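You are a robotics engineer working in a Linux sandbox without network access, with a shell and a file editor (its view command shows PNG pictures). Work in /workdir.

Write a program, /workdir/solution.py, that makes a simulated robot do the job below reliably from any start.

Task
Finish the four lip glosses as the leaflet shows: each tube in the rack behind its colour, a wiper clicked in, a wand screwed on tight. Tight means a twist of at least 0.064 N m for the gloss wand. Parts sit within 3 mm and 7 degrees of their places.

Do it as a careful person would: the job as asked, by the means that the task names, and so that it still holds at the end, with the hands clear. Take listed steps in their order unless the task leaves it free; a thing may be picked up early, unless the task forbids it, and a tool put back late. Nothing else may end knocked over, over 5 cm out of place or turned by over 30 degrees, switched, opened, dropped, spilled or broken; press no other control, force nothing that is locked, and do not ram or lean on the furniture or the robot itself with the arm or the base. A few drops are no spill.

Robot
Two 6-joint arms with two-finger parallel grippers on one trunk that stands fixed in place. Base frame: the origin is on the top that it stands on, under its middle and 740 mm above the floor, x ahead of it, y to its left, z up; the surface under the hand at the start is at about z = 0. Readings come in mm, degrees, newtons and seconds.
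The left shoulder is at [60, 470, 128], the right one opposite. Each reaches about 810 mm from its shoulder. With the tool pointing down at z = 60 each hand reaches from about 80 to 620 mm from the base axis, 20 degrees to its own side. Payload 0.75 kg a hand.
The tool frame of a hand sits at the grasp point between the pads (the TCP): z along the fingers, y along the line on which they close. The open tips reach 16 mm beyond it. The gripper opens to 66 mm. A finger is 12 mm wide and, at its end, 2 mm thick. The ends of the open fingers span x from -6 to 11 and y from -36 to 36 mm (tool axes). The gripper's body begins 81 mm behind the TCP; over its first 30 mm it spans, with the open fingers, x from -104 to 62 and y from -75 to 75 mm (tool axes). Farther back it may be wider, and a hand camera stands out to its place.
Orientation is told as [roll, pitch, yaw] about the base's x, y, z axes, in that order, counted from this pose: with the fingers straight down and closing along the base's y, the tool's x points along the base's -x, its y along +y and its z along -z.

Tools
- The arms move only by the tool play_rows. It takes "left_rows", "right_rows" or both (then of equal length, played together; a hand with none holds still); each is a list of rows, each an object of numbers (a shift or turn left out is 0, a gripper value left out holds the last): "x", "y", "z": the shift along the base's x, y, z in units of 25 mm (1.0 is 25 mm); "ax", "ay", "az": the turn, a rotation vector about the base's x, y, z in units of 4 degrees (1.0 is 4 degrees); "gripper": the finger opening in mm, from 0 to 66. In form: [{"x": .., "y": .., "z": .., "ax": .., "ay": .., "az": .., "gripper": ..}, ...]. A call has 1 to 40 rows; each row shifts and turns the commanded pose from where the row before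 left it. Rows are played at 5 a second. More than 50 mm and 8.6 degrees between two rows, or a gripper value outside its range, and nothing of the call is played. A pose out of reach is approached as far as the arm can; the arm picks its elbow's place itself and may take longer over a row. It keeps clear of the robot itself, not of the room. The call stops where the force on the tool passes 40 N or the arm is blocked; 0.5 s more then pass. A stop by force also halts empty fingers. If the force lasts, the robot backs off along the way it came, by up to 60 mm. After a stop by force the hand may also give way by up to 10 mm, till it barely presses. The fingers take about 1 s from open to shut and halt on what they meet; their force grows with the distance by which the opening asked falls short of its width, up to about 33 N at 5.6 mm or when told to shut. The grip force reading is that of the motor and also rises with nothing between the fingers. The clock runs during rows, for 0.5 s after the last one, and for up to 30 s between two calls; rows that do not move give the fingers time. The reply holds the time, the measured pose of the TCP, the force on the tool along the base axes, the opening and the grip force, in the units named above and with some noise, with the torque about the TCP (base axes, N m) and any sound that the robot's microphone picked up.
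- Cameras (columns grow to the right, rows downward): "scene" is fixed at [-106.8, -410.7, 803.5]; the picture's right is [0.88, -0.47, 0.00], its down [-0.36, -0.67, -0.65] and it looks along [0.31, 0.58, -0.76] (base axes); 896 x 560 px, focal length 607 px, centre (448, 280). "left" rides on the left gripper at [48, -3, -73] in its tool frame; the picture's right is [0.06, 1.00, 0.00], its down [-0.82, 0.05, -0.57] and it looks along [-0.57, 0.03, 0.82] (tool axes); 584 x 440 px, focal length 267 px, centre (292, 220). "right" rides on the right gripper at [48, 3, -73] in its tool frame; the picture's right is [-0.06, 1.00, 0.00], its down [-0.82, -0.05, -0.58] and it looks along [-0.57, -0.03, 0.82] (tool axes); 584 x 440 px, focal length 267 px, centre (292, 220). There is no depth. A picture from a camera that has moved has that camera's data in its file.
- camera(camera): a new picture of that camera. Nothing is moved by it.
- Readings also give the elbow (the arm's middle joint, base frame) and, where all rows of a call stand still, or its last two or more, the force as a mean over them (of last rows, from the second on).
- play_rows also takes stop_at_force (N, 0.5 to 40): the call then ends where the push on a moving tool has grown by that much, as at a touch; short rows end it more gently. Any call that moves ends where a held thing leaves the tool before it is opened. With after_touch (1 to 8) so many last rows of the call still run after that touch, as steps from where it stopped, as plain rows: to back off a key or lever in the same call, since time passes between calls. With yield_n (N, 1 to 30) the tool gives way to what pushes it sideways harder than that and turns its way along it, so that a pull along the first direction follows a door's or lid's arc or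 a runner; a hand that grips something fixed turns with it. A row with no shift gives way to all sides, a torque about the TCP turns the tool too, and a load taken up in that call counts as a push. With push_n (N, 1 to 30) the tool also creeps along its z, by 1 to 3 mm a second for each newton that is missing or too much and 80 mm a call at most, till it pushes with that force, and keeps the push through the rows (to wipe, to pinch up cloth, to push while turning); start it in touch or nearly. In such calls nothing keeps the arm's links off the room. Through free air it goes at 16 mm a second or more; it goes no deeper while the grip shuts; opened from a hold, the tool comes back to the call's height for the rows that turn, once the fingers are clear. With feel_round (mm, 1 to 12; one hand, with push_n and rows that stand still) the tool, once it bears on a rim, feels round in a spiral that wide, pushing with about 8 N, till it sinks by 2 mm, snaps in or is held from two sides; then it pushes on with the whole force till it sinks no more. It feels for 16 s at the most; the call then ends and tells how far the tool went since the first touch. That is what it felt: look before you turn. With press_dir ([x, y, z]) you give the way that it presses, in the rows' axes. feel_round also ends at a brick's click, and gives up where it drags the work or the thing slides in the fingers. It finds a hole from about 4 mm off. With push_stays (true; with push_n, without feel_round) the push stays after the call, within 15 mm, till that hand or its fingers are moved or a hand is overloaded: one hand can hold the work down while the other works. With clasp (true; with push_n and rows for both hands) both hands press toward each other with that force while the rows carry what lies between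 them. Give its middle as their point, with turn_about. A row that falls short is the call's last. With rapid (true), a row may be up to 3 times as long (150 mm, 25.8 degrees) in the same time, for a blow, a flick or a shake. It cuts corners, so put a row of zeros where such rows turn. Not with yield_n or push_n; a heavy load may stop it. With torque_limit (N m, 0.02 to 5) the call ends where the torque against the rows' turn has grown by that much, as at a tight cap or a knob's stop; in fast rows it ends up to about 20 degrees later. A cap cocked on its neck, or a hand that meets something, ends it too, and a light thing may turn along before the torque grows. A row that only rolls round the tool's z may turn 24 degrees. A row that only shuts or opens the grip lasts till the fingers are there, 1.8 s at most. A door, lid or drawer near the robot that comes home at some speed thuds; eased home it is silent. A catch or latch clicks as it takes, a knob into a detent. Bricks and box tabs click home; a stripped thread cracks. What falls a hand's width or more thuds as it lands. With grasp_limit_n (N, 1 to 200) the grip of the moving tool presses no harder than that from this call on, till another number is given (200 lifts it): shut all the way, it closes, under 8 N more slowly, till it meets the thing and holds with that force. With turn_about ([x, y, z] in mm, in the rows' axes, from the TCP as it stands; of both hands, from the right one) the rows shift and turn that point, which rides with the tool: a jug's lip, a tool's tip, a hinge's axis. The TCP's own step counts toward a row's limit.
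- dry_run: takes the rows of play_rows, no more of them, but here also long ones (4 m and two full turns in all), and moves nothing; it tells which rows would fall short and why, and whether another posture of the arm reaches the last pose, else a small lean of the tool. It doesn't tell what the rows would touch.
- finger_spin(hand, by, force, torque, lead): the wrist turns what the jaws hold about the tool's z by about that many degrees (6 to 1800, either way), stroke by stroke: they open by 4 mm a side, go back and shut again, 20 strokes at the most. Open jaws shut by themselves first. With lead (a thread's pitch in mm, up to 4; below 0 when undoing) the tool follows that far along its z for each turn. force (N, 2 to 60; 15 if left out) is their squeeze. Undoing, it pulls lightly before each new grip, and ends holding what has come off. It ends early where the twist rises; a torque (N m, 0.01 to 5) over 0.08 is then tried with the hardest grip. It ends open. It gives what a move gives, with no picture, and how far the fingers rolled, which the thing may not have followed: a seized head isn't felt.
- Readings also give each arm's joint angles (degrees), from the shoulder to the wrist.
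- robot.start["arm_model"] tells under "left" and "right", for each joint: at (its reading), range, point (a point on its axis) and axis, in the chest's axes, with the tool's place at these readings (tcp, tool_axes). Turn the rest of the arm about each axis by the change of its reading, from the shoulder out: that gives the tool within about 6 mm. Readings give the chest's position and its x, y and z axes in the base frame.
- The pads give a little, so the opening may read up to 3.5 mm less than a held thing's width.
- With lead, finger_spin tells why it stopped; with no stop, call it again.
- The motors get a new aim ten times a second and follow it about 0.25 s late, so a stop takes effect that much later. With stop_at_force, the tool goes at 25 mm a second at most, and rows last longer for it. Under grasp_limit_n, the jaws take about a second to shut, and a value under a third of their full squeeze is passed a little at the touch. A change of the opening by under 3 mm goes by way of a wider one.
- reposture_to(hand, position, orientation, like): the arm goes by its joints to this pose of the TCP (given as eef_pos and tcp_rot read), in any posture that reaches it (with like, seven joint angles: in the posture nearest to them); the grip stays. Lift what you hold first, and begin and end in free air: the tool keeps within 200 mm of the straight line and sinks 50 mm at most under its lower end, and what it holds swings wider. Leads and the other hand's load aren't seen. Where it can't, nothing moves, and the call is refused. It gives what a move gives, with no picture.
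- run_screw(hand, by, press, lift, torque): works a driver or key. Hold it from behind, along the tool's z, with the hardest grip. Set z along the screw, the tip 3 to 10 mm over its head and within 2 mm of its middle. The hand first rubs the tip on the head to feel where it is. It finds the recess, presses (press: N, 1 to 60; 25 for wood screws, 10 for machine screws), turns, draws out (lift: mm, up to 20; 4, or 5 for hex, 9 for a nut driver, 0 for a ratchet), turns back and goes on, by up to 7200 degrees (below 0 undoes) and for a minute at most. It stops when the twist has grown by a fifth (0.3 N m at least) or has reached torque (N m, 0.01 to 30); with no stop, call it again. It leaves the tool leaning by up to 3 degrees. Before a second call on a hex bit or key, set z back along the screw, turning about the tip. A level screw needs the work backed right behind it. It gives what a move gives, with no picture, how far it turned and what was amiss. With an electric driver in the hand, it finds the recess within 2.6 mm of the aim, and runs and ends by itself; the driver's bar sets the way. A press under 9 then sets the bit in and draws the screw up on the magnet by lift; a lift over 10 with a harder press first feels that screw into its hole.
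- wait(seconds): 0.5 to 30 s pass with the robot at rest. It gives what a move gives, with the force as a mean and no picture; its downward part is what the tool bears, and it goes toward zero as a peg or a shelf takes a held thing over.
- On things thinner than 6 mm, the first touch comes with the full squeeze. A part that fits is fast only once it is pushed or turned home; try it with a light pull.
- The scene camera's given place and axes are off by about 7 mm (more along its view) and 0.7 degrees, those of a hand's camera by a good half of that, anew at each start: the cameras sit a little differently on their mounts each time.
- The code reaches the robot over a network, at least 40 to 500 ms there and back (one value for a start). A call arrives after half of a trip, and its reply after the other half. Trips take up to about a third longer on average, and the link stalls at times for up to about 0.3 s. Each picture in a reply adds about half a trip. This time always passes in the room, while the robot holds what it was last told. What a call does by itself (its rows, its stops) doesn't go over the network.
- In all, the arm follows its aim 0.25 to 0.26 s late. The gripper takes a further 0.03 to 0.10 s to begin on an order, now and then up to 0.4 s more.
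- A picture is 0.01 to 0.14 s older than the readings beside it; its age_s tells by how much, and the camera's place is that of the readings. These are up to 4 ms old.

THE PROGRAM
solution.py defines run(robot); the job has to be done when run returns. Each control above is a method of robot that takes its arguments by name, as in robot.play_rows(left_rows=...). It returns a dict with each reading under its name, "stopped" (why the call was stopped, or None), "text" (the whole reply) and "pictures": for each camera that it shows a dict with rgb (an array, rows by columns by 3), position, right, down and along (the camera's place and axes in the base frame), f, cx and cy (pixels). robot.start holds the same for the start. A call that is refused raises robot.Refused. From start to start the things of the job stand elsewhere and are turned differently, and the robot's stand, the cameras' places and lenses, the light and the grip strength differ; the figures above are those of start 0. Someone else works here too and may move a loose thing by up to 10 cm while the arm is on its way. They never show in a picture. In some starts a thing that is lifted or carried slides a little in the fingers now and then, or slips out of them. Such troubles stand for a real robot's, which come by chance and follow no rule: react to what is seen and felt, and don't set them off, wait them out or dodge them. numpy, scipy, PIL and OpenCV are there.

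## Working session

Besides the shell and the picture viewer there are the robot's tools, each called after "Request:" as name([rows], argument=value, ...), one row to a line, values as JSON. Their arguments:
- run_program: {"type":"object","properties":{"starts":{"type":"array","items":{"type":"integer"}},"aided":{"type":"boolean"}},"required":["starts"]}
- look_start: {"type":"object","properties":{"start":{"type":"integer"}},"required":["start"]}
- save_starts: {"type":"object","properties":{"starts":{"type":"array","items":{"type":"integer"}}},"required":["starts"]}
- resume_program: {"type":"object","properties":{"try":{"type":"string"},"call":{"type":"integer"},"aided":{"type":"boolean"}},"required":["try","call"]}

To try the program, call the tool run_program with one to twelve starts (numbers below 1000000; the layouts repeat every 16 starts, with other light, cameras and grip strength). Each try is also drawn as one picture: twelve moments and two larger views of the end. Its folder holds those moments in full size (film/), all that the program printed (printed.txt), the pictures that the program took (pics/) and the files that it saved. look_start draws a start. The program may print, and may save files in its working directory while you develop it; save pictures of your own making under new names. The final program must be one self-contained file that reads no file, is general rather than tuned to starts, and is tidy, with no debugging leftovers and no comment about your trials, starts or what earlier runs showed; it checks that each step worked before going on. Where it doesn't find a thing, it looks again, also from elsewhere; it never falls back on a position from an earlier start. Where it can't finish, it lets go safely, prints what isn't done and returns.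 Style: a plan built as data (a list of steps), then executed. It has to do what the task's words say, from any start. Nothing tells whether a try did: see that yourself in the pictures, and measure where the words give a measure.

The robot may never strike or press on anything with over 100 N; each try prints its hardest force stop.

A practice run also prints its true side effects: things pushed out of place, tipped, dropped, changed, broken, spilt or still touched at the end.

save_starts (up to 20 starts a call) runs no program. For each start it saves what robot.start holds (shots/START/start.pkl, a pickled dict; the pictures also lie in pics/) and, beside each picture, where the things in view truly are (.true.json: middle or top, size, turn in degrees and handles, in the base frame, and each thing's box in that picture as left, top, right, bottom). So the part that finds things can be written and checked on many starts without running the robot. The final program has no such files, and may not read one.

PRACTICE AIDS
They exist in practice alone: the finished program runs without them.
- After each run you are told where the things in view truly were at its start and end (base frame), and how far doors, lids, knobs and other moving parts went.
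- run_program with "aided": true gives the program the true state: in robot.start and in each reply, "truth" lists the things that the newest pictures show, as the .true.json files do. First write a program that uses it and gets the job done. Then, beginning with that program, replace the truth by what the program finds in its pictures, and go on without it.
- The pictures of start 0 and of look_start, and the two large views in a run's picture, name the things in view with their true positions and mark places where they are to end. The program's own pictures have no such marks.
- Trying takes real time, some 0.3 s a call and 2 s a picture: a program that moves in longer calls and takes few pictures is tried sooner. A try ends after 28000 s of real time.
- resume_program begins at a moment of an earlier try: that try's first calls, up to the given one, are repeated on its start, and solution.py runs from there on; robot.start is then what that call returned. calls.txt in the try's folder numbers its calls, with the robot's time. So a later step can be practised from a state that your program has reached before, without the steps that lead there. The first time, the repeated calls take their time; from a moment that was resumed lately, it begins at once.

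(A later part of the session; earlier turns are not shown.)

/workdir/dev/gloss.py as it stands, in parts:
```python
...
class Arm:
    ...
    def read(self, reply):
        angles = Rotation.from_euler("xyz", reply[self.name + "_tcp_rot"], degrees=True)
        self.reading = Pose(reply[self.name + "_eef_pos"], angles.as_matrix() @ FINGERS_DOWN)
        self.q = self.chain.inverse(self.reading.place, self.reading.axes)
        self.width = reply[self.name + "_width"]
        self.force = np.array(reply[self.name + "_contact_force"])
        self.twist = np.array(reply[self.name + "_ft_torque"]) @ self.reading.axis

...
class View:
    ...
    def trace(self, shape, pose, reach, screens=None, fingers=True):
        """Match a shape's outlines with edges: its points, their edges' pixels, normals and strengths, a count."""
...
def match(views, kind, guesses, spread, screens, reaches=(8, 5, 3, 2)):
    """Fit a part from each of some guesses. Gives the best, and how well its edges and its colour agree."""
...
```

Request:
run_program(starts=[15,9,2,4], aided=true)

```text
start 15: the program ran to its end; ended at 1685 s after 830 calls; force stops 0; side effects: none; picture: runs/018_start15/film.png
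truly, at the start (base frame, mm): filling rack middle [209.0, -68.0, 14.0], turned -3.0 degrees; pink gloss tube middle [340.0, 275.0, 35.0], turned -93.0 degrees; orange gloss tube middle [346.0, 383.0, 35.0], turned -93.0 degrees; red gloss tube middle [338.0, 221.0, 35.0], turned -93.0 degrees; purple gloss tube middle [343.0, 329.0, 35.0], turned -93.0 degrees; white wiper middle [246.0, 388.0, 21.0], turned 87.0 degrees; gloss wand middle [279.0, -190.0, 52.0], turned 93.0 degrees; white wiper middle [243.0, 334.0, 21.0], turned 87.0 degrees; gloss wand middle [283.0, -244.0, 52.0], turned 93.0 degrees; white wiper middle [240.0, 280.0, 21.0], turned 87.0 degrees; gloss wand middle [286.0, -298.0, 52.0], turned 93.0 degrees; white wiper middle [238.0, 226.0, 21.0], turned 87.0 degrees; gloss wand middle [289.0, -352.0, 52.0], turned 93.0 degrees; wand tray middle [304.0, -270.0, 28.0], turned -87.0 degrees; tube tray middle [297.0, 304.0, 11.0], turned -93.0 degrees; gloss leaflet middle [564.0, -46.0, 133.0], turned -93.0 degrees
truly, at the end (base frame, mm): filling rack middle [209.0, -68.0, 14.0], turned -3.0 degrees; pink gloss tube middle [340.0, 274.0, 35.0], turned -91.0 degrees; orange gloss tube middle [183.0, -58.0, 35.0], turned 175.0 degrees; red gloss tube middle [235.0, -60.0, 35.0], turned -96.0 degrees; purple gloss tube middle [287.0, -63.0, 35.0], turned 85.0 degrees; white wiper middle [245.0, 388.0, 21.0], turned 87.0 degrees; gloss wand middle [235.0, -60.0, 52.0], turned 39.0 degrees; white wiper middle [287.0, -63.0, 62.0], turned 117.0 degrees; gloss wand middle [183.0, -58.0, 52.0], turned 54.0 degrees; white wiper middle [235.0, -60.0, 62.0], turned -6.0 degrees; gloss wand middle [287.0, -63.0, 52.0], turned 55.0 degrees; gloss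 wand middle [289.0, -352.0, 52.0], turned 93.0 degrees; tube tray middle [296.0, 305.0, 11.0], turned -93.0 degrees; wand tray middle [304.0, -270.0, 28.0], turned -87.0 degrees
pink, stand the tube in the rack: the rack is not where it was seen
pink, stand the tube in the rack: the tube is not where it was seen
pink, stand the tube in the rack: the tube is not where it was seen
pink, stand the tube in the rack: the rack is not where it was seen
orange, stand the tube in the rack: the tube is not where it was seen
purple, stand the tube in the rack: the left arm does not reach [257. -89. 111.]
purple, set a wiper in the neck: the left arm does not reach that far
Not done: pink, stand the tube in the rack
Not done: pink, set a wiper in the neck
Not done: pink, click the wiper in
Not done: pink, set a wand in the tube
Not done: pink, screw the wand tight
real 2187 cpu 118 robot 1685 calls 830

start 9: the program ran to its end; ended at 1713 s after 719 calls; force stops 0; side effects: none; picture: runs/018_start9/film.png
truly, at the start (base frame, mm): filling rack middle [275.0, -29.0, 14.0], turned -114.0 degrees; pink gloss tube middle [336.0, 235.0, 35.0], turned -89.0 degrees; orange gloss tube middle [334.0, 343.0, 35.0], turned -89.0 degrees; red gloss tube middle [337.0, 181.0, 35.0], turned -89.0 degrees; purple gloss tube middle [335.0, 289.0, 35.0], turned -89.0 degrees; white wiper middle [234.0, 340.0, 21.0], turned 91.0 degrees; gloss wand middle [258.0, -232.0, 52.0], turned 91.0 degrees; white wiper middle [235.0, 286.0, 21.0], turned 91.0 degrees; gloss wand middle [259.0, -286.0, 52.0], turned 91.0 degrees; white wiper middle [218.0, 252.0, 11.0], turned -114.0 degrees; gloss wand middle [260.0, -340.0, 52.0], turned 91.0 degrees; white wiper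 middle [237.0, 178.0, 21.0], turned 91.0 degrees; gloss wand middle [261.0, -394.0, 52.0], turned 91.0 degrees; gloss leaflet middle [548.0, -126.0, 133.0], turned -90.0 degrees; wand tray middle [279.0, -313.0, 28.0], turned -89.0 degrees; tube tray middle [290.0, 261.0, 11.0], turned -89.0 degrees
truly, at the end (base frame, mm): filling rack middle [275.0, -29.0, 14.0], turned -114.0 degrees; pink gloss tube middle [315.0, 38.0, 35.0], turned -27.0 degrees; orange gloss tube middle [294.0, -9.0, 35.0], turned -26.0 degrees; red gloss tube middle [273.0, -57.0, 35.0], turned -24.0 degrees; purple gloss tube middle [252.0, -104.0, 35.0], turned 156.0 degrees; white wiper middle [233.0, 341.0, 21.0], turned 91.0 degrees; gloss wand middle [258.0, -232.0, 52.0], turned 91.0 degrees; white wiper middle [235.0, 283.0, 24.0], turned 90.0 degrees; gloss wand middle [315.0, 38.0, 52.0], turned 108.0 degrees; gloss wand middle [294.0, -9.0, 52.0], turned 126.0 degrees; gloss wand middle [261.0, -394.0, 52.0], turned 91.0 degrees; wand tray middle [279.0, -313.0, 28.0], turned -89.0 degrees; tube tray middle [290.0, 261.0, 11.0], turned -89.0 degrees
pink, stand the tube in the rack: no picture shows the rack with its four colours
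red, set a wiper in the neck: the red tube does not show in the rack
red, set a wiper in the neck: the wiper is not where it was seen
red, set a wiper in the neck: the wiper is not where it was seen
red, set a wiper in the neck: the wiper is not where it was seen
purple, set a wiper in the neck: the wiper is not where it was seen
purple, set a wiper in the neck: the wiper is not where it was seen
purple, set a wiper in the neck: the wiper is not where it was seen
purple, set a wiper in the neck: the wiper is not where it was seen
Not done: red, set a wiper in the neck
Not done: red, click the wiper in
Not done: purple, set a wiper in the neck
Not done: purple, click the wiper in
Not done: red, set a wand in the tube
Not done: purple, set a wand in the tube
Not done: red, screw the wand tight
Not done: purple, screw the wand tight
real 2112 cpu 129 robot 1713 calls 719

start 2: the program ran to its end; ended at 2078 s after 1034 calls; force stops 0; side effects: none; picture: runs/018_start2/film.png
truly, at the start (base frame, mm): filling rack middle [255.0, 47.0, 14.0], turned 152.0 degrees; pink gloss tube middle [344.0, 248.0, 35.0], turned -92.0 degrees; orange gloss tube middle [347.0, 356.0, 35.0], turned -92.0 degrees; red gloss tube middle [342.0, 194.0, 35.0], turned -92.0 degrees; purple gloss tube middle [345.0, 302.0, 35.0], turned -92.0 degrees; white wiper middle [247.0, 359.0, 21.0], turned 88.0 degrees; gloss wand middle [287.0, -164.0, 52.0], turned 83.0 degrees; white wiper middle [245.0, 305.0, 21.0], turned 88.0 degrees; gloss wand middle [281.0, -218.0, 52.0], turned 83.0 degrees; white wiper middle [244.0, 251.0, 21.0], turned 88.0 degrees; gloss wand middle [274.0, -271.0, 52.0], turned 83.0 degrees; white wiper middle [242.0, 197.0, 21.0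], turned 88.0 degrees; gloss wand middle [260.0, -358.0, 51.0], turned 145.0 degrees; wand tray middle [297.0, -247.0, 28.0], turned -97.0 degrees; tube tray middle [300.0, 276.0, 11.0], turned -92.0 degrees; gloss leaflet middle [561.0, 13.0, 133.0], turned -86.0 degrees
truly, at the end (base frame, mm): filling rack middle [255.0, 46.0, 14.0], turned 152.0 degrees; pink gloss tube middle [320.0, 2.0, 35.0], turned -30.0 degrees; orange gloss tube middle [274.0, 26.0, 35.0], turned -30.0 degrees; red gloss tube middle [228.0, 50.0, 35.0], turned -120.0 degrees; purple gloss tube middle [182.0, 74.0, 35.0], turned -120.0 degrees; gloss wand middle [182.0, 74.0, 52.0], turned 90.0 degrees; gloss wand middle [274.0, 26.0, 52.0], turned -180.0 degrees; gloss wand middle [228.0, 50.0, 52.0], turned 106.0 degrees; gloss wand middle [320.0, 2.0, 52.0], turned -81.0 degrees; tube tray middle [298.0, 278.0, 11.0], turned -92.0 degrees; wand tray middle [297.0, -247.0, 28.0], turned -97.0 degrees
red, set a wiper in the neck: the wiper does not go into its seat
purple, set a wiper in the neck: the wiper does not go into its seat
purple, set a wiper in the neck: the wiper does not go into its seat
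All four glosses are finished.
real 2849 cpu 135 robot 2078 calls 1034

start 4: the program ran to its end; ended at 2612 s after 1083 calls; force stops 0; side effects: none; picture: runs/018_start4/film.png
truly, at the start (base frame, mm): filling rack middle [353.0, 129.0, 14.0], turned 161.0 degrees; pink gloss tube middle [392.0, 387.0, 35.0], turned -89.0 degrees; orange gloss tube middle [390.0, 495.0, 35.0], turned -89.0 degrees; red gloss tube middle [393.0, 333.0, 35.0], turned -89.0 degrees; purple gloss tube middle [391.0, 441.0, 35.0], turned -89.0 degrees; white wiper middle [290.0, 493.0, 21.0], turned 91.0 degrees; gloss wand middle [294.0, -84.0, 17.0], turned 121.0 degrees; white wiper middle [291.0, 439.0, 21.0], turned 91.0 degrees; gloss wand middle [286.0, -142.0, 52.0], turned 100.0 degrees; white wiper middle [292.0, 385.0, 21.0], turned 91.0 degrees; gloss wand middle [295.0, -195.0, 52.0], turned 100.0 degrees; white wiper middle [293.0, 331.0, 21.0], turned 91.0 degrees; gloss wand middle [305.0, -249.0, 52.0], turned 100.0 degrees; wand tray middle [310.0, -165.0, 28.0], turned -80.0 degrees; tube tray middle [346.0, 413.0, 11.0], turned -89.0 degrees; gloss leaflet middle [612.0, 117.0, 133.0], turned -89.0 degrees
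truly, at the end (base frame, mm): filling rack middle [353.0, 129.0, 14.0], turned 161.0 degrees; pink gloss tube middle [424.0, 95.0, 35.0], turned -21.0 degrees; orange gloss tube middle [375.0, 112.0, 35.0], turned 159.0 degrees; red gloss tube middle [325.0, 129.0, 35.0], turned -111.0 degrees; purple gloss tube middle [276.0, 145.0, 35.0], turned -110.0 degrees; white wiper middle [276.0, 145.0, 62.0], turned -33.0 degrees; gloss wand middle [393.0, -201.0, 17.0], turned 120.0 degrees; gloss wand middle [424.0, 95.0, 52.0], turned 129.0 degrees; gloss wand middle [375.0, 112.0, 52.0], turned -155.0 degrees; gloss wand middle [325.0, 129.0, 52.0], turned -155.0 degrees; tube tray middle [343.0, 411.0, 11.0], turned -88.0 degrees; wand tray middle [310.0, -165.0, 28.0], turned -80.0 degrees
red, set a wiper in the neck: the wiper does not go into its seat
red, set a wiper in the neck: the wiper does not go into its seat
purple, set a wand in the tube: the rack is not where it was seen
purple, set a wand in the tube: the rack is not where it was seen
purple, set a wand in the tube: the rack is not where it was seen
purple, set a wand in the tube: the rack is not where it was seen
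Not done: purple, set a wand in the tube
Not done: purple, screw the wand tight
real 3425 cpu 182 robot 2612 calls 1083
```

```bash
cd /workdir; sed -n 1,175p runs/018_start2/trace.txt | cut -c1-190
```

```text
   0      0 survey 
  45    120   match_stray -> [<wand  [ 254.3 -363.5   90.1] ax[-0.03 -0.11  0.99] err[-4.7 -1.2  0.3] tilt7> 0.86]
  45    120   match_stray -> [<wand  [ 254.3 -363.5   90.1] ax[-0.03 -0.11  0.99] err[-4.7 -1.2  0.3] tilt7> 0.86]
  45    120   match_stray -> [<wand  [ 274.1 -360.6   32.9] ax[ 0.92 -0.01  0.4 ] err[-21.7  -2.1 -33.6] tilt7> 0.30]
  45    120   match_stray -> [<wand  [ 139.1 -563.8   80.4] ax[ 0.85 -0.37 -0.36] err[-154.2 -191.2   43.6] tilt7> 0.40]
  45    120   match_stray -> [<wand  [ 142.5 -552.3   91.9] ax[ 0.95 -0.23 -0.22] err[-154.4 -185.2   49.6] tilt7> 0.33]
  45    120   match_stray -> [<wand  [ 254.8 -362.6   81.4] ax[-0.1  -0.99 -0.04] err[-1.3 34.2 32. ] tilt7> 0.12]
  53    165   match_stray -> [<wand  [ 254.5 -364.    90.4] ax[-0.01 -0.11  0.99] err[-5.1 -1.8  0.6] tilt7> 0.77]
  53    165 survey -> 
                <rack  [253.  46.   0.] ax[0. 0. 1.] err[-2.  -1.  -0.5] tilt0>
                <tube tray  [300.3 275.6   0. ] ax[ 0. -0.  1.] err[ 0.3 -0.4  2.5] tilt0>
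                <wand tray  [ 293.6 -248.6    0. ] ax[ 0. -0.  1.] err[ -3.4  -1.6 -14.5] tilt0>
                <leaflet  [464.1   5.9   0. ] ax[0. 0. 1.] >
                <tube pink [344.3 246.6  62.4] ax[0. 0. 1.] err[ 0.3 -1.4 -2.1] tilt0>
                <tube orange [348.4 354.5  62.4] ax[0. 0. 1.] err[ 1.4 -1.5 -2.1] tilt0>
                <tube red [342.  192.7  62.4] ax[0. 0. 1.] err[ 0.  -1.3 -2.1] tilt0>
                <tube purple [346.2 300.6  62.6] ax[0. 0. 1.] err[ 1.2 -1.4 -1.9] tilt0>
                <wiper  [244.  249.9  25.2] ax[0. 0. 1.] err[ 0.  -1.1 -1.8] tilt0>
                <wiper  [246.2 304.2  26.3] ax[0. 0. 1.] err[ 1.2 -0.8 -0.7] tilt0>
                <wiper  [242.  196.1  26.3] ax[0. 0. 1.] err[ 0.  -0.9 -0.7] tilt0>
                <wiper  [248.2 358.3  26.6] ax[0. 0. 1.] err[ 1.2 -0.7 -0.4] tilt0>
                <wand  [ 277.3 -218.9   90.4] ax[0. 0. 1.] err[-3.7 -0.9 -0.6] tilt0>
                <wand  [ 270.5 -272.6   90.6] ax[0. 0. 1.] err[-3.5 -1.6 -0.4] tilt0>
                <wand  [ 284.6 -165.    89.9] ax[0. 0. 1.] err[-2.4 -1.  -1.1] tilt0>
                <wand  [ 254.5 -364.    90.4] ax[-0.01 -0.11  0.99] err[-5.1 -1.8  0.6] tilt7> stray
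                [ 1.56  0.41 -0.58 -3.64 -0.2   1.37  0.12  0.2  -0.   -1.36 -4.92 -0.6   7.97  0.13  0.16 -0.15]
                [ 0.27  0.84 -0.83 -2.39  2.7  -4.22 -0.28  0.18  0.    1.36 -0.25  0.32 -0.07  0.26  0.11  0.39]
  53    165 mount  tube pink
  53    165   plan_carry -> cost 3.4 left <tube pink [344.3 246.6  62.4] ax[0. 0. 1.] err[ 0.3 -1.4 -2.1] tilt0> lean 0 spin 0 n1 open 33
  53    165   take  cost 3.4 left <tube pink [344.3 246.6  62.4] ax[0. 0. 1.] err[ 0.3 -1.4 -2.1] tilt0> lean 0 spin 0 n1 open 33
  56    176     match -> view55 <tube  [344.4 246.5  62.8] ax[0. 0. 1.] err[ 0.4 -1.5 -1.7] tilt0> 0.32
  58    179     match -> view57 <tube  [344.8 246.5  63.2] ax[0. 0. 1.] err[ 0.8 -1.5 -1.3] tilt0> 0.46
  58    179     settle -> [-0.5  1.1 -1.5  0.4  0.4  0.3]
  62    186     settle -> [ 0.4  0.6  0.4  0.2 -0.1  0. ]
  63    187     grip -> (0, 200): 20.8
  64    190   take -> P[344.7 242.7  50.8][ 0. -0. -1.]
  64    190   put  left pink
  66    195         match -> view65 <tube  [227.1   5.3 173.8] ax[ 0.02 -0.    1.  ] err[-1.3  0.4 -1.6] tilt0> 0.61
  66    195         match -> view65 <tube  [227.2   5.2 173.8] ax[ 0.02 -0.    1.  ] err[-1.3  0.4 -1.7] tilt0> 0.61
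  66    195       check_load -> P[  4.    0.3 -11.4][-0.01  0.   -1.  ]
  66    195       see_rack -> P[253.3  46.4  -1.2][0. 0. 1.]
  66    195     find_seat -> 180
  68    199         match -> view67 <tube  [290.1  -9.  128.4] ax[ 0. -0.  1.] err[-2.  -1.  -2.1] tilt1> 0.60
  68    199         match -> view67 <tube  [290.   -9.  128.5] ax[ 0. -0.  1.] err[-2. -1. -2.] tilt1> 0.60
  68    199       check_load -> P[  4.1   0.3 -11.5][-0.01  0.   -1.  ]
  68    199       see_rack -> P[253.3  46.3  -1.3][ 0. -0.  1.]
  68    199     aim_at_mouth -> P[318.    1.7  84.6][ 0. -0.  1.]
  78    214     settle -> [-1.1  0.1  1.5  0.   0.3  0. ]
  80    217     let_in -> 3.18
  84    223         match -> view83 <tube  [287.5  -9.  128.8] ax[ 0. -0.  1.] err[-1.5 -0.9 -2.7] tilt1> 0.60
  84    223         match -> view83 <tube  [287.6  -9.  128.7] ax[ 0. -0.  1.] err[-1.4 -0.9 -2.8] tilt1> 0.60
  84    223       check_load -> P[  4.1   0.3 -11.5][-0.01  0.   -1.  ]
  84    223       see_rack -> P[253.3  46.2  -1.2][ 0. -0.  1.]
  84    223     aim_at_mouth -> P[318.    1.6  84.7][ 0. -0.  1.]
  95    240     settle -> [ 0.4 -1.5  0.5 -0.3 -0.1 -0.1]
  97    243     let_in -> 3.28
 101    249         match -> view100 <tube  [288.3  -9.5 125.8] ax[ 0.   -0.01  1.  ] err[-1.7 -0.3 -2.7] tilt1> 0.60
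 101    249         match -> view100 <tube  [288.4  -9.5 125.7] ax[ 0.   -0.01  1.  ] err[-1.7 -0.3 -2.8] tilt1> 0.60
 101    249       check_load -> P[  4.1   0.2 -11.6][-0.01  0.   -1.  ]
 101    249       see_rack -> P[253.3  46.4  -1.2][ 0. -0.  1.]
 101    249     aim_at_mouth -> P[318.    1.7  84.7][ 0. -0.  1.]
 108    261     settle -> [ 0.3 -0.1  0.  -0.2 -0.3 -0.1]
 110    264     let_in -> 1.36
 114    270         match -> view113 <tube  [288.6  -8.7 124.8] ax[ 0.   -0.01  1.  ] err[-1.5 -0.5 -2.7] tilt0> 0.60
 114    270         match -> view113 <tube  [288.7  -8.7 124.7] ax[ 0.   -0.01  1.  ] err[-1.4 -0.5 -2.8] tilt0> 0.60
 114    270       check_load -> P[  4.2   0.2 -11.6][-0.01  0.   -1.  ]
 114    270       see_rack -> P[253.3  46.6  -1.4][ 0. -0.  1.]
 114    270     aim_at_mouth -> P[317.9   1.9  84.5][ 0. -0.  1.]
 122    282     settle -> [-0.2 -0.1  0.  -0.  -0.  -0.1]
 126    288     let_in -> 21.06
 126    288     release left
 127    290       grip -> (32,): 31.9
 128    292   see_seated  left tube pink
 130    295     match -> view129 <tube  [317.3   1.7  64. ] ax[ 0.   -0.01  1.  ] err[-1.8 -1.1 -0.5] tilt0> 0.48
 130    295 mount  tube orange
 130    295   plan_carry -> cost 2.8 left <tube orange [348.4 354.5  62.4] ax[0. 0. 1.] err[ 1.4 -1.5 -2.1] tilt0> lean 0 spin 0 n1 open 33
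 130    295   take  cost 2.8 left <tube orange [348.4 354.5  62.4] ax[0. 0. 1.] err[ 1.4 -1.5 -2.1] tilt0> lean 0 spin 0 n1 open 33
 132    301     match -> view131 <tube  [348.7 354.7  62.7] ax[0. 0. 1.] err[ 1.7 -1.3 -1.8] tilt0> 0.33
 134    304     match -> view133 <tube  [348.7 354.9  62.9] ax[0. 0. 1.] err[ 1.7 -1.1 -1.6] tilt0> 0.46
 134    304     settle -> [-0.4 -1.4  1.2 -0.1 -0.1  0.4]
 136    308     settle -> [-0.3  0.3  0.5 -0.2 -0.   0. ]
 137    309     grip -> (0, 200): 20.8
 138    313   take -> P[348.7 351.3  49.9][ 0.  0. -1.]
 138    313   put  left orange
 140    318         match -> view139 <tube  [307.9   7.9 175.8] ax[0. 0. 1.] err[-1.2 -1.1 -1.7] tilt1> 0.63
 140    318         match -> view139 <tube  [307.9   7.9 175.7] ax[0. 0. 1.] err[-1.2 -1.2 -1.8] tilt1> 0.63
 140    318       check_load -> P[  3.7   0.2 -12.6][-0.  0. -1.]
 140    318       see_rack -> P[253.3  46.2  -0.3][ 0. -0.  1.]
 140    318     find_seat -> 180
 142    322         match -> view141 <tube  [300.6 -14.3 124.1] ax[ 0.   -0.01  1.  ] err[-1.6 -1.1 -2.4] tilt0> 0.62
 142    322         match -> view141 <tube  [300.7 -14.3 123.9] ax[ 0.01 -0.01  1.  ] err[-1.5 -1.1 -2.6] tilt0> 0.62
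 142    322       check_load -> P[  3.6   0.2 -12.5][-0.01  0.   -1.  ]
 142    322       see_rack -> P[253.3  46.4  -1.2][ 0. -0.  1.]
 142    322     aim_at_mouth -> P[272.1  26.2  84.8][ 0. -0.  1.]
 148    332     settle -> [ 0.1 -0.3  0.6 -0.  -0.1  0.1]
 150    335     let_in -> 3.59
 154    342         match -> view153 <tube  [300.4 -14.8 132.3] ax[ 0. -0.  1.] err[-1.6 -0.7 -2.2] tilt1> 0.63
 154    342         match -> view153 <tube  [300.4 -14.8 132.3] ax[ 0. -0.  1.] err[-1.7 -0.7 -2.2] tilt1> 0.63
 154    342       check_load -> P[  3.5   0.2 -12.4][-0.01  0.   -1.  ]
 154    342       see_rack -> P[253.2  46.4  -1.4][ 0. -0.  1.]
 154    342     aim_at_mouth -> P[272.   26.3  84.6][ 0. -0.  1.]
 161    355     settle -> [0.  0.3 0.9 0.1 0.2 0.1]
 165    361     let_in -> 19.69
 165    361     release left
 166    362       grip -> (32,): 32.1
 167    364   see_seated  left tube orange
 169    367     match -> view168 <tube  [271.5  26.2  64.7] ax[ 0. -0.  1.] err[-2.6 -0.7  0.2] tilt0> 0.49
 169    367 mount  tube red
 169    367   plan_carry -> cost 2.6 left <tube red [342.  192.7  62.4] ax[0. 0. 1.] err[ 0.  -1.3 -2.1] tilt0> lean 0 spin 90 n1 open 33
 169    367   take  cost 2.6 left <tube red [342.  192.7  62.4] ax[0. 0. 1.] err[ 0.  -1.3 -2.1] tilt0> lean 0 spin 90 n1 open 33
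 171    370     match -> view170 <tube  [342.6 192.9  62.6] ax[0. 0. 1.] err[ 0.6 -1.1 -1.9] tilt0> 0.34
 173    373     match -> view172 <tube  [342.4 192.7  63.2] ax[0. 0. 1.] err[ 0.4 -1.3 -1.3] tilt0> 0.66
 174    374     settle -> [ 0.4 -0.3  0.8 -0.1 -0.1  0. ]
 176    378     settle -> [ 0.3  0.  -0.8 -0.1 -0.1 -0. ]
 177    379     grip -> (0, 200): 20.8
 178    383   take -> P[345.  192.7  51.5][-0.  0. -1.]
 178    383   put  left red
 180    386         match -> view179 <tube  [241.2  -2.2 174.4] ax[ 0. -0.  1.] err[-1.9 -0.1 -2.1] tilt0> 0.64
 180    386         match -> view179 <tube  [241.2  -2.2 174.3] ax[ 0. -0.  1.] err[-1.9 -0.1 -2.2] tilt0> 0.64
 180    386       check_load -> P[  2.4   0.1 -10.4][-0.01 -0.   -1.  ]
 180    386       see_rack -> P[253.4  46.3  -1.3][-0.  0.  1.]
 180    386     find_seat -> 180
 182    389         match -> view181 <tube  [257.5  10.  129.8] ax[ 0. -0.  1.] err[-1.6  0.1 -1.7] tilt1> 0.65
 182    389         match -> view181 <tube  [257.5  10.  129.6] ax[ 0. -0.  1.] err[-1.5  0.1 -1.9] tilt1> 0.65
 182    389       check_load -> P[  2.5   0.1 -10.6][-0.01 -0.   -1.  ]
 182    389       see_rack -> P[253.5  46.3  -1. ][-0.  0.  1.]
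 182    389     aim_at_mouth -> P[226.4  50.9  85. ][-0.  0.  1.]
 187    398     settle -> [ 0.  -0.2 -0.6  0.  -0.1 -0.1]
 191    404     let_in -> 22.81
 191    404     release left
 192    405       grip -> (32,): 31.7
 193    408   see_seated  left tube red
 195    410     match -> view194 <tube  [226.2  49.7  63.9] ax[ 0.01 -0.01  1.  ] err[-2.  -0.2 -0.6] tilt0> 0.47
 195    410 mount  tube purple
 195    410   plan_carry -> cost 2.5 left <tube purple [346.2 300.6  62.6] ax[0. 0. 1.] err[ 1.2 -1.4 -1.9] tilt0> lean 0 spin 90 n1 open 33
 195    410   take  cost 2.5 left <tube purple [346.2 300.6  62.6] ax[0. 0. 1.] err[ 1.2 -1.4 -1.9] tilt0> lean 0 spin 90 n1 open 33
 197    414     match -> view196 <tube  [346.7 300.8  62.7] ax[0. 0. 1.] err[ 1.7 -1.2 -1.8] tilt0> 0.32
 199    417     match -> view198 <tube  [346.7 300.8  63.3] ax[0. 0. 1.] err[ 1.7 -1.2 -1.2] tilt0> 0.61
 200    419     settle -> [ 0.1 -0.5 -0.  -0.   0.  -0.3]
 202    422     settle -> [-0.2 -0.2 -0.7 -0.2  0.   0.1]
 203    424     grip -> (0, 200): 20.8
 204    427   take -> P[349.9 300.8  51.6][ 0.  0. -1.]
 204    427   put  left purple
 206    430         match -> view205 <tube  [196.2  20.9 173.3] ax[0.01 0.   1.  ] err[-1.2 -0.3 -2.2] tilt1> 0.58
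 206    430         match -> view205 <tube  [196.3  20.8 173.2] ax[0.01 0.   1.  ] err[-1.2 -0.3 -2.3] tilt1> 0.58
 206    430       check_load -> P[  2.9   0.3 -10.6][-0.01  0.   -1.  ]
 206    430       see_rack -> P[253.7  46.1  -1.9][-0.  0.  1.]
 206    430     find_seat -> 180
 208    434         match -> view207 <tube  [210.7  34.6 131.6] ax[-0.    0.01  1.  ] err[-1.2 -0.6 -1.9] tilt1> 0.57
 208    434         match -> view207 <tube  [210.8  34.6 131.4] ax[0.   0.01 1.  ] err[-1.2 -0.6 -2.1] tilt1> 0.58
 208    434       check_load -> P[  3.1   0.3 -11. ][-0.01  0.01 -1.  ]
 208    434       see_rack -> P[253.5  45.9  -1.4][0. 0. 1.]
 208    434     aim_at_mouth -> P[180.6  75.1  84.5][0. 0. 1.]
 213    443     settle -> [ 0.3  0.6 -0.7  0.1  0.2 -0.1]
 217    449     let_in -> 21.73
 217    449     release left
 218    450       grip -> (32,): 32.0
 219    453   see_seated  left tube purple
 221    455     match -> view220 <tube  [180.3  75.2  64.2] ax[ 0.01 -0.01  1.  ] err[-1.9  0.4 -0.3] tilt0> 0.34
 221    455 mount  wiper pink
 221    455   plan_carry -> cost 2.8 left <wiper  [242.  196.1  26.3] ax[0. 0. 1.] err[ 0.  -0.9 -0.7] tilt0> lean 0 spin 0 n1 open 26
 221    455   take  cost 2.8 left <wiper  [242.  196.1  26.3] ax[0. 0. 1.] err[ 0.  -0.9 -0.7] tilt0> lean 0 spin 0 n1 open 26
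 223    461     match -> view222 <wiper  [242.4 195.9  26.6] ax[0. 0. 1.] err[ 0.4 -1.1 -0.4] tilt0> 0.91
 225    465     match -> view224 <wiper  [242.4 196.1  27.8] ax[0. 0. 1.] err[ 0.4 -0.9  0.8] tilt0> 0.80
 225    465     settle -> [ 0.6  0.  -0.2 -0.  -0.1  0.1]
 230    472     settle -> [ 0.2 -0.3  0.3 -0.2 -0.  -0.1]
 231    474     grip -> (0, 12): 14.0
 232    477   take -> P[242.2 193.9  39. ][-0.    0.01 -1.  ]
 232    477   put  left pink
 234    480         match -> view233 <wiper  [308.5  89.7 126.9] ax[ 0.01 -0.01  1.  ] err[-1.5 -0.2  0.9] tilt1> 0.56
 234    480         match -> view233 <wiper  [308.4  89.8 127.2] ax[ 0.02 -0.03  1.  ] err[-1.7  0.   1.2] tilt1> 0.56
 234    480       check_load -> P[ 3.1  0.  10.5][-0.02 -0.   -1.  ]
 234    480       see_rack -> P[253.3  45.8  -1.1][-0. -0.  1.]
 234    480     find_seat -> 150
 236    484         match -> view235 <wiper  [329.  -18.6  96.5] ax[ 0.01 -0.    1.  ] err[-2.1 -0.6  0.5] tilt1> 0.55
```

View /workdir/runs/018_start2/film.png

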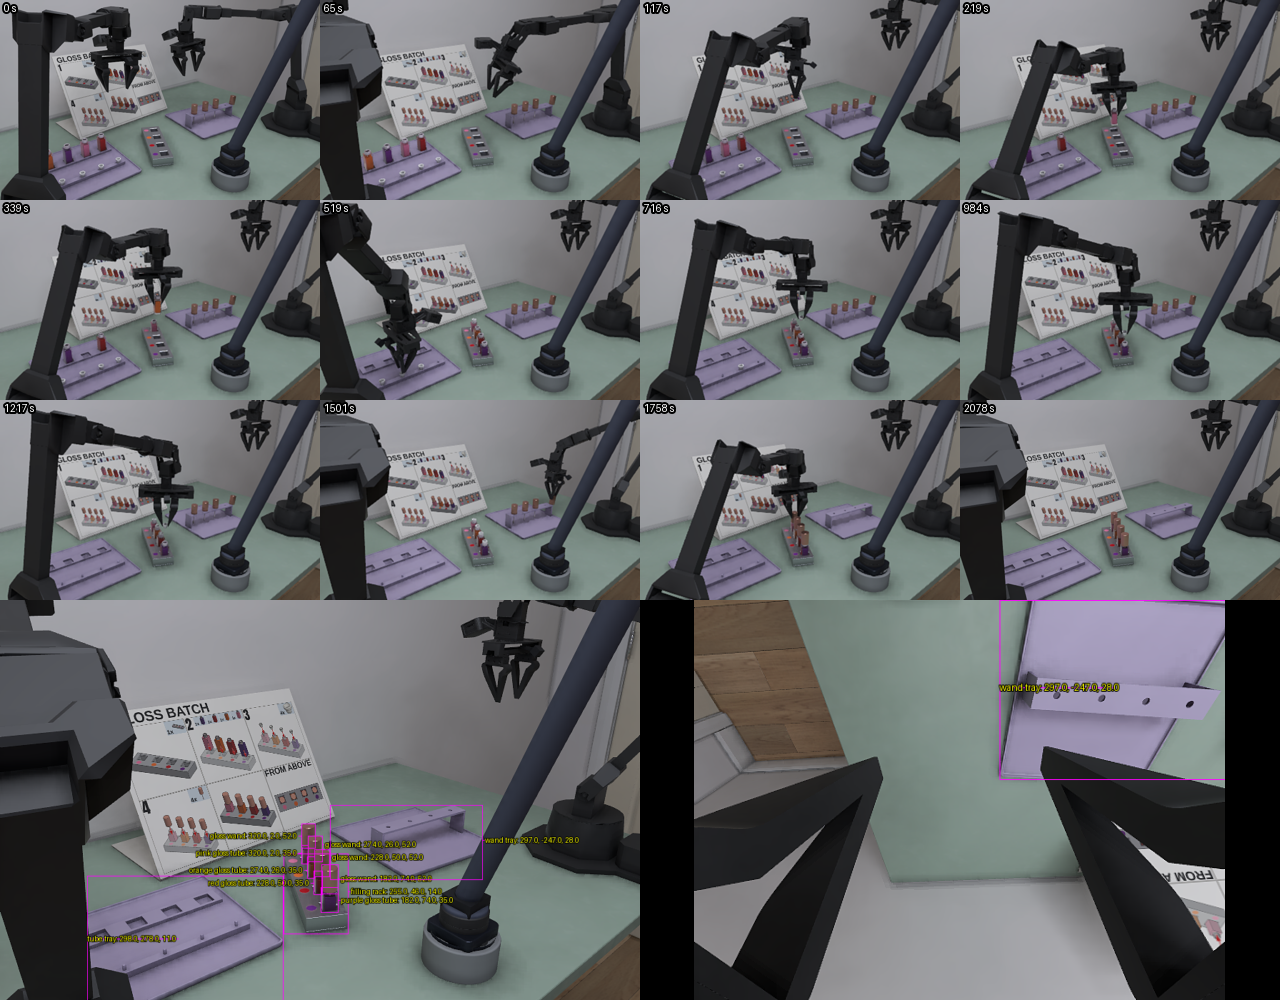

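```bash
cd /workdir; cat > dev/tr.py <<'EOF'
import sys,re
r,a,b=sys.argv[1],int(sys.argv[2]),int(sys.argv[3]); skip=sys.argv[4].split(',') if len(sys.argv)>4 else []
L=open(f'/workdir/runs/{r}/trace.txt').read().split('\n'); n=0; out=[]
for i,l in enumerate(L):
    m=re.match(r' *(\d+) +(\d+) (.*)',l)
    if m: n=int(m[1]); t=m[3]
    else: t=l.strip()
    if not a<=n<=b or not t.strip(): continue
    if any(s in t for s in skip): continue
    if 'match ->' in t and i+1<len(L) and t.split('<')[0].strip() in L[i+1]: continue
    t=re.sub(r'\[ +','[',t); t=re.sub(r'(?<=\S) +',' ',t); t=t.replace(' ]',']').replace('ax[0. 0. 1.] ','').replace(' -> ',' ').replace(' tilt0','').replace('-0. ','0 ').replace('0. ','0 ').replace('  ',' ')
    print(n,t)
EOF
python dev/tr.py 018_start2 232 480 'see_rack,take ,put ,release,see_seated'
```

```text
234     match view233 <wiper [308.4 89.8 127.2] ax[0.02 -0.03 1.] err[-1.7 0 1.2] tilt1> 0.56
234    check_load P[3.1 0 10.5][-0.02 0 -1.]
234   find_seat 150
236     match view235 <wiper [329. -18.6 96.5] ax[0.02 -0.02 1.] err[-2.1 -0.5 0.5] tilt1> 0.55
236    check_load P[3.1 0 10.3][-0.02 0 -1.]
236    match view235 <tube [317.6 1.7 63.6] ax[0 0.01 1.] err[-1.5 -1.6 -0.9]> 0.63
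236   aim_at_mouth P[317.6 1.7 74.8][0 0 1.]
246   settle [-0.4 -0.4 0.2 -0.6 0 -0.1]
248   let_in 6.04
249    grip (24.5,): 23.8
252   match view251 <wiper [317.8 1.7 68.2] ax[0 0 1.] err[-2.2 -1.4 0.2]> 0.88
252 click pink
252 mount wiper orange
252  plan_carry cost 2.4 left <wiper [246.2 304.2 26.3] err[1.2 -0.8 -0.7]> lean 0 spin 0 n1 open 26
254   match view253 <wiper [246.2 304.2 26.6] err[1.2 -0.8 -0.4]> 0.91
256   match view255 <wiper [246.4 304.5 27.7] err[1.4 -0.5 0.7]> 0.73
257   settle [0.4 -1.1 1.1 -0.3 0 0.4]
259   settle [-0.4 -0.4 0.9 0 0.2 0.2]
260   grip (0, 12): 14.2
263     match view262 <wiper [239.9 111.1 126.7] ax[0.03 -0.02 1.] err[-1.3 0.3 1.7] tilt1> 0.71
263    check_load P[4.1 0 9.5][-0.02 0 -1.]
263   find_seat 165
265     match view264 <wiper [288.3 9.3 105.5] ax[0.01 -0.02 1.] err[-2.8 0.4 1.5] tilt2> 0.65
265    check_load P[4.3 0 9.1][-0.03 0 -1.]
265    match view264 <tube [272. 25.8 63.5] ax[-0.02 0 1.] err[-1.5 -1.4 -1.]> 0.64
265   aim_at_mouth P[272. 25.8 74.6][0 0 1.]
271   settle [-0.2 0.5 -0.1 0.1 0.2 -0.1]
273   let_in 4.34
274    grip (24.5,): 23.7
277   match view276 <wiper [272.3 25.6 69.1] ax[0 0 1.] err[-1.7 -0.4 0.1]> 0.87
277 click orange
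279  match view278 <wiper [272.5 25.4 68.6] err[-1.5 -0.6 -0.4]> 0.91
284  settle [0.6 0.2 0 0 -0.1 -0.]
287 mount wiper red
287  plan_carry cost 2.4 left <wiper [248.2 358.3 26.6] err[1.2 -1.7 -0.4]> lean 0 spin 0 n1 open 26
289   match view288 <wiper [248.2 358.6 26.9] err[1.2 -1.4 -0.1]> 0.90
291   match view290 <wiper [248.5 359.1 28.1] err[1.5 -0.9 1.1]> 0.80
291   settle [0.7 0.7 0.1 -0.1 -0.1 0.1]
294   settle [0.3 -0.5 0.8 0 0.1 -0.3]
295   grip (0, 12): 14.0
298     match view297 <wiper [222.8 106.4 126.] ax[0.02 -0.02 1.] err[-1.3 -0.4 2.]> 0.70
298    check_load P[4.7 0.1 9.9][-0.03 0 -1.]
298   find_seat 165
300     match view299 <wiper [241.9 36.1 104.] err[-2.1 1.1 2.] tilt2> 0.69
300    check_load P[5. 0 9.2][-0.04 0 -1.]
300    match view299 <tube [226.4 49.9 63.7] ax[0 0.01 1.] err[-1.6 -0.4 -0.8]> 0.61
300   aim_at_mouth P[226.4 49.9 74.8][0 0 1.]
310   settle [0.4 0.1 0.1 -0.2 -0.2 0.]
311   let_in -1.59
315     match view314 <wiper [241.1 36.7 105.5] ax[0 0.01 1.] err[-2.9 0.6 2.5] tilt5> 0.72
315    check_load P[5.4 0 8.3][-0.02 0 -1.]
315    match view314 <tube [226.7 49.7 63.4] ax[0 0.01 1.] err[-1.2 -0.5 -1.1]> 0.60
315   aim_at_mouth P[226.7 49.7 74.5][0 0 1.]
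321   settle [-0.2 -0.3 -0.3 0.1 -0.2 0.5]
323   let_in 3.11
327     match view326 <wiper [243.2 35.1 104.3] ax[0 0.01 1.] err[-2.8 1. 2.3] tilt6> 0.70
327    check_load P[5.7 0 7.8][0 0 -1.]
327    match view326 <tube [226. 49.8 63.5] ax[-0.01 0.01 1.] err[-0.7 -0.4 -1.]> 0.59
327   aim_at_mouth P[226. 49.8 74.6][0 0 1.]
335   settle [-0.2 0.5 -0.3 0.3 -0.1 -0.7]
336   let_in -2.36
340     match view339 <wiper [240.8 33.4 103.9] ax[-0.04 0.05 1.] err[-3. 1.1 2.9] tilt10> 0.76
340    check_load P[5.8 -0.1 7.3][0.05 0 -1.]
340    match view339 <tube [226.1 50 63.3] ax[-0.02 0.01 1.] err[-0.4 -1.2 -1.2]> 0.59
340   aim_at_mouth P[226.1 50 74.5][0 0 1.]
346   settle [-0.4 -0.3 0.4 -0.1 -0.1 -0.1]
348   let_in 2.36
352     match view351 <wiper [242.9 34.3 103.7] ax[-0.02 0.02 1.] err[-3. 0.2 1.7] tilt7> 0.73
352    check_load P[5.7 -0.1 7.5][0.06 0 -1.]
352    match view351 <tube [226.6 49.6 63.2] ax[-0.02 0.01 1.] err[-1. -0.6 -1.3]> 0.59
352   aim_at_mouth P[226.6 49.6 74.4][0 0 1.]
362   settle [-0.2 0.6 1.3 -0.1 0.2 -0.1]
364   let_in 1.81
368     match view367 <wiper [243.8 34.5 101.6] ax[-0.01 0.01 1.] err[-2.2 0.5 2.6] tilt6> 0.80
368    check_load P[5.7 0 7.7][0.06 0 -1.]
368    match view367 <tube [227.1 50.2 63.4] ax[-0.01 0 1.] err[-0.6 -0.9 -1.1]> 0.59
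368   aim_at_mouth P[227.1 50.2 74.5][0 0 1.]
374   settle [0.5 0.2 -0.1 0 0 0.1]
375   let_in -1.17
379     match view378 <wiper [241.6 34.3 105.3] ax[-0.06 0.07 1.] err[-2. -0.1 1.3] tilt12> 0.83
379    check_load P[5.7 0 7.5][0.13 0 -0.99]
379    match view378 <tube [226.1 49.6 63.] ax[-0.01 0 1.] err[-0.6 -0.6 -1.5]> 0.60
379   aim_at_mouth P[226.1 49.6 74.2][0 0 1.]
384   settle [-0.3 0.2 0.3 0.1 0.1 0.1]
385   let_in -1.76
389     match view388 <wiper [241.8 35.3 103.4] ax[-0.02 0.03 1.] err[-2.1 0.1 1.5] tilt7> 0.87
389    check_load P[5.6 0 7.7][0.16 0.01 -0.99]
389    match view388 <tube [226.1 50 63.1] ax[-0.01 0 1.] err[-0.4 0 -1.4]> 0.66
389   aim_at_mouth P[226.1 50 74.2][0 0 1.]
394   settle [-0.5 0.2 -1. 0.3 0.2 0.]
396   let_in 1.62
397  put_back cost 2.4 left <wiper [248.5 359.1 28.1] err[5.5 107.1 1.1]> lean 0 spin 0 n1 open 26 P[248.6 355.3 39.][0.01 -0.01 -1.]
408   settle [0.2 -1.2 0.3 -0.5 0.2 -0.3]
410   let_in 6.89
411   grip (24.5,): 23.9
412 mount RAISED Trouble('the wiper does not go into its seat')
412 survey 
437  match_stray [<wand [254.4 -363.4 89.9] ax[-0.02 -0.12 0.99] err[-5. -0.9 0.2] tilt7> 0.84]
437  match_stray [<wand [254.4 -363.4 89.7] ax[-0.02 -0.12 0.99] err[-4.9 -0.9 -0.] tilt7> 0.84]
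437  match_stray [<wand [266.9 -362.6 21.8] ax[0.97 -0.11 0.24] err[-30.8 -0.5 -38.5] tilt7> 0.30]
437  match_stray [<wand [258.7 -343.4 112.2] ax[0.02 0.09 1.] err[-2. 11. 22.4] tilt7> 0.23]
437   match view434 <wand [196.1 -558. 89.6] ax[0.94 -0.35 0.] err[-100.5 -186.3 38.5] tilt7> 0.14
437  match_stray [<wand [175.1 -549.8 93.9] ax[0.85 -0.52 -0.11] err[-117.9 -171.4 47.1] tilt7> 0.14]
437  match_stray [<wand [147.3 -547.5 88.5] ax[0 -1. 0.] err[-112.7 -150.5 37.5] tilt7> 0.00]
443  match_stray [<wand [254.4 -363.9 90.] ax[-0.01 -0.11 0.99] err[-5.1 -1.5 0.3] tilt7> 0.75]
443 survey 
443 <rack [253.1 46.1 0.] err[-1.9 -0.9 -0.5]>
443 <tube tray [298.9 275.8 0.] ax[0 0 1.] err[-0.1 -1.2 2.5]>
443 <wand tray [293.6 -248.5 0.] ax[0 0 1.] err[-3.4 -1.5 -14.5]>
443 <leaflet [464.1 5.9 0.] >
443 <wiper [243.2 250.9 27.2] err[0.2 -1.1 0.2]>
443 <wiper [247.4 358.6 27.] err[0.4 -0.4 -0.]>
443 <wand [270.5 -272.6 90.6] err[-3.5 -1.6 -0.4]>
443 <wand [277.4 -218.9 90.4] err[-3.6 -0.9 -0.6]>
443 <wand [284.4 -165. 89.8] err[-2.6 -1. -1.2]>
443 <wand [254.4 -363.9 90.] ax[-0.01 -0.11 0.99] err[-5.1 -1.5 0.3] tilt7> stray
443 [1.58 0.41 -0.47 -3.62 -0.25 1.4 0.1 0.14 0 -1.33 -4.88 -0.6 7.99 0.13 0.14 -0.14]
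443 [0.29 0.9 -0.67 -2.37 2.66 -4.19 -0.34 0.04 0 1.33 -0.22 0.3 -0.01 0.25 0.07 0.39]
443 mount wiper red
443  plan_carry cost 2.2 left <wiper [243.2 250.9 27.2] err[0.2 -1.1 0.2]> lean 0 spin 0 n1 open 26
446   match view445 <wiper [243.3 250.6 27.4] err[0.3 -1.4 0.4]> 0.92
448   match view447 <wiper [243.6 251.2 28.3] err[0.6 -0.8 1.3]> 0.81
449   settle [0.3 -0.5 0.2 -0.2 0.5 0.]
452   settle [0.4 -0.5 -0.7 0 -0.2 0.3]
453   grip (0, 12): 14.0
456     match view455 <wiper [224.1 108.6 125.5] ax[0.02 -0.03 1.] err[-2.1 0.8 1.5] tilt1> 0.74
456    check_load P[3.7 0 11.3][-0.03 0 -1.]
456   find_seat 165
458     match view457 <wiper [243.2 33.8 103.5] ax[0 0 1.] err[-2.8 0.8 1.5] tilt2> 0.78
458    check_load P[3.8 0 11.][-0.03 0 -1.]
458    match view457 <tube [225.6 50.1 63.4] ax[-0.01 0.01 1.] err[-1. -1.2 -1.1]> 0.60
458   aim_at_mouth P[225.6 50.1 74.6][0 0 1.]
463   settle [-0.4 0.3 -0.3 0 0.1 0.2]
465   let_in 5.05
466    grip (24.5,): 24.7
469   match view468 <wiper [225.8 49.6 68.5] ax[0 0 1.] err[-1.2 -0.4 0.5]> 0.89
469 click red
469 mount wiper purple
469  plan_carry cost 2.4 left <wiper [247.4 358.6 27.] err[0.4 -1.4 -0.]> lean 0 spin 0 n1 open 26
471   match view470 <wiper [247.8 358.7 27.2] err[0.8 -1.3 0.2]> 0.93
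473   match view472 <wiper [247.9 359.3 28.1] err[0.9 -0.7 1.1]> 0.87
473   settle [1.4 -0.1 1.5 -0.3 -0.3 0.7]
474   settle [-0.3 0.4 0.5 0.2 0.1 0.1]
475   grip (0, 12): 14.2
478     match view477 <wiper [237.1 20.7 130.2] ax[0.03 -0.03 1.] err[-3.1 -0.1 1.2] tilt1> 0.70
478    check_load P[4.6 0 9.][-0.03 0 -1.]
478   find_seat 165
480     match view479 <wiper [196.5 60.5 100.7] ax[0.01 0 1.] err[-2.5 0.5 1.7] tilt2> 0.69
480    check_load P[4.8 0 8.5][-0.03 0 -1.]
480    match view479 <tube [180.6 75. 63.3] ax[-0.01 0.01 1.] err[-1.2 -0.3 -1.2]> 0.57
480   aim_at_mouth P[180.6 75. 74.5][0 0 1.]
```

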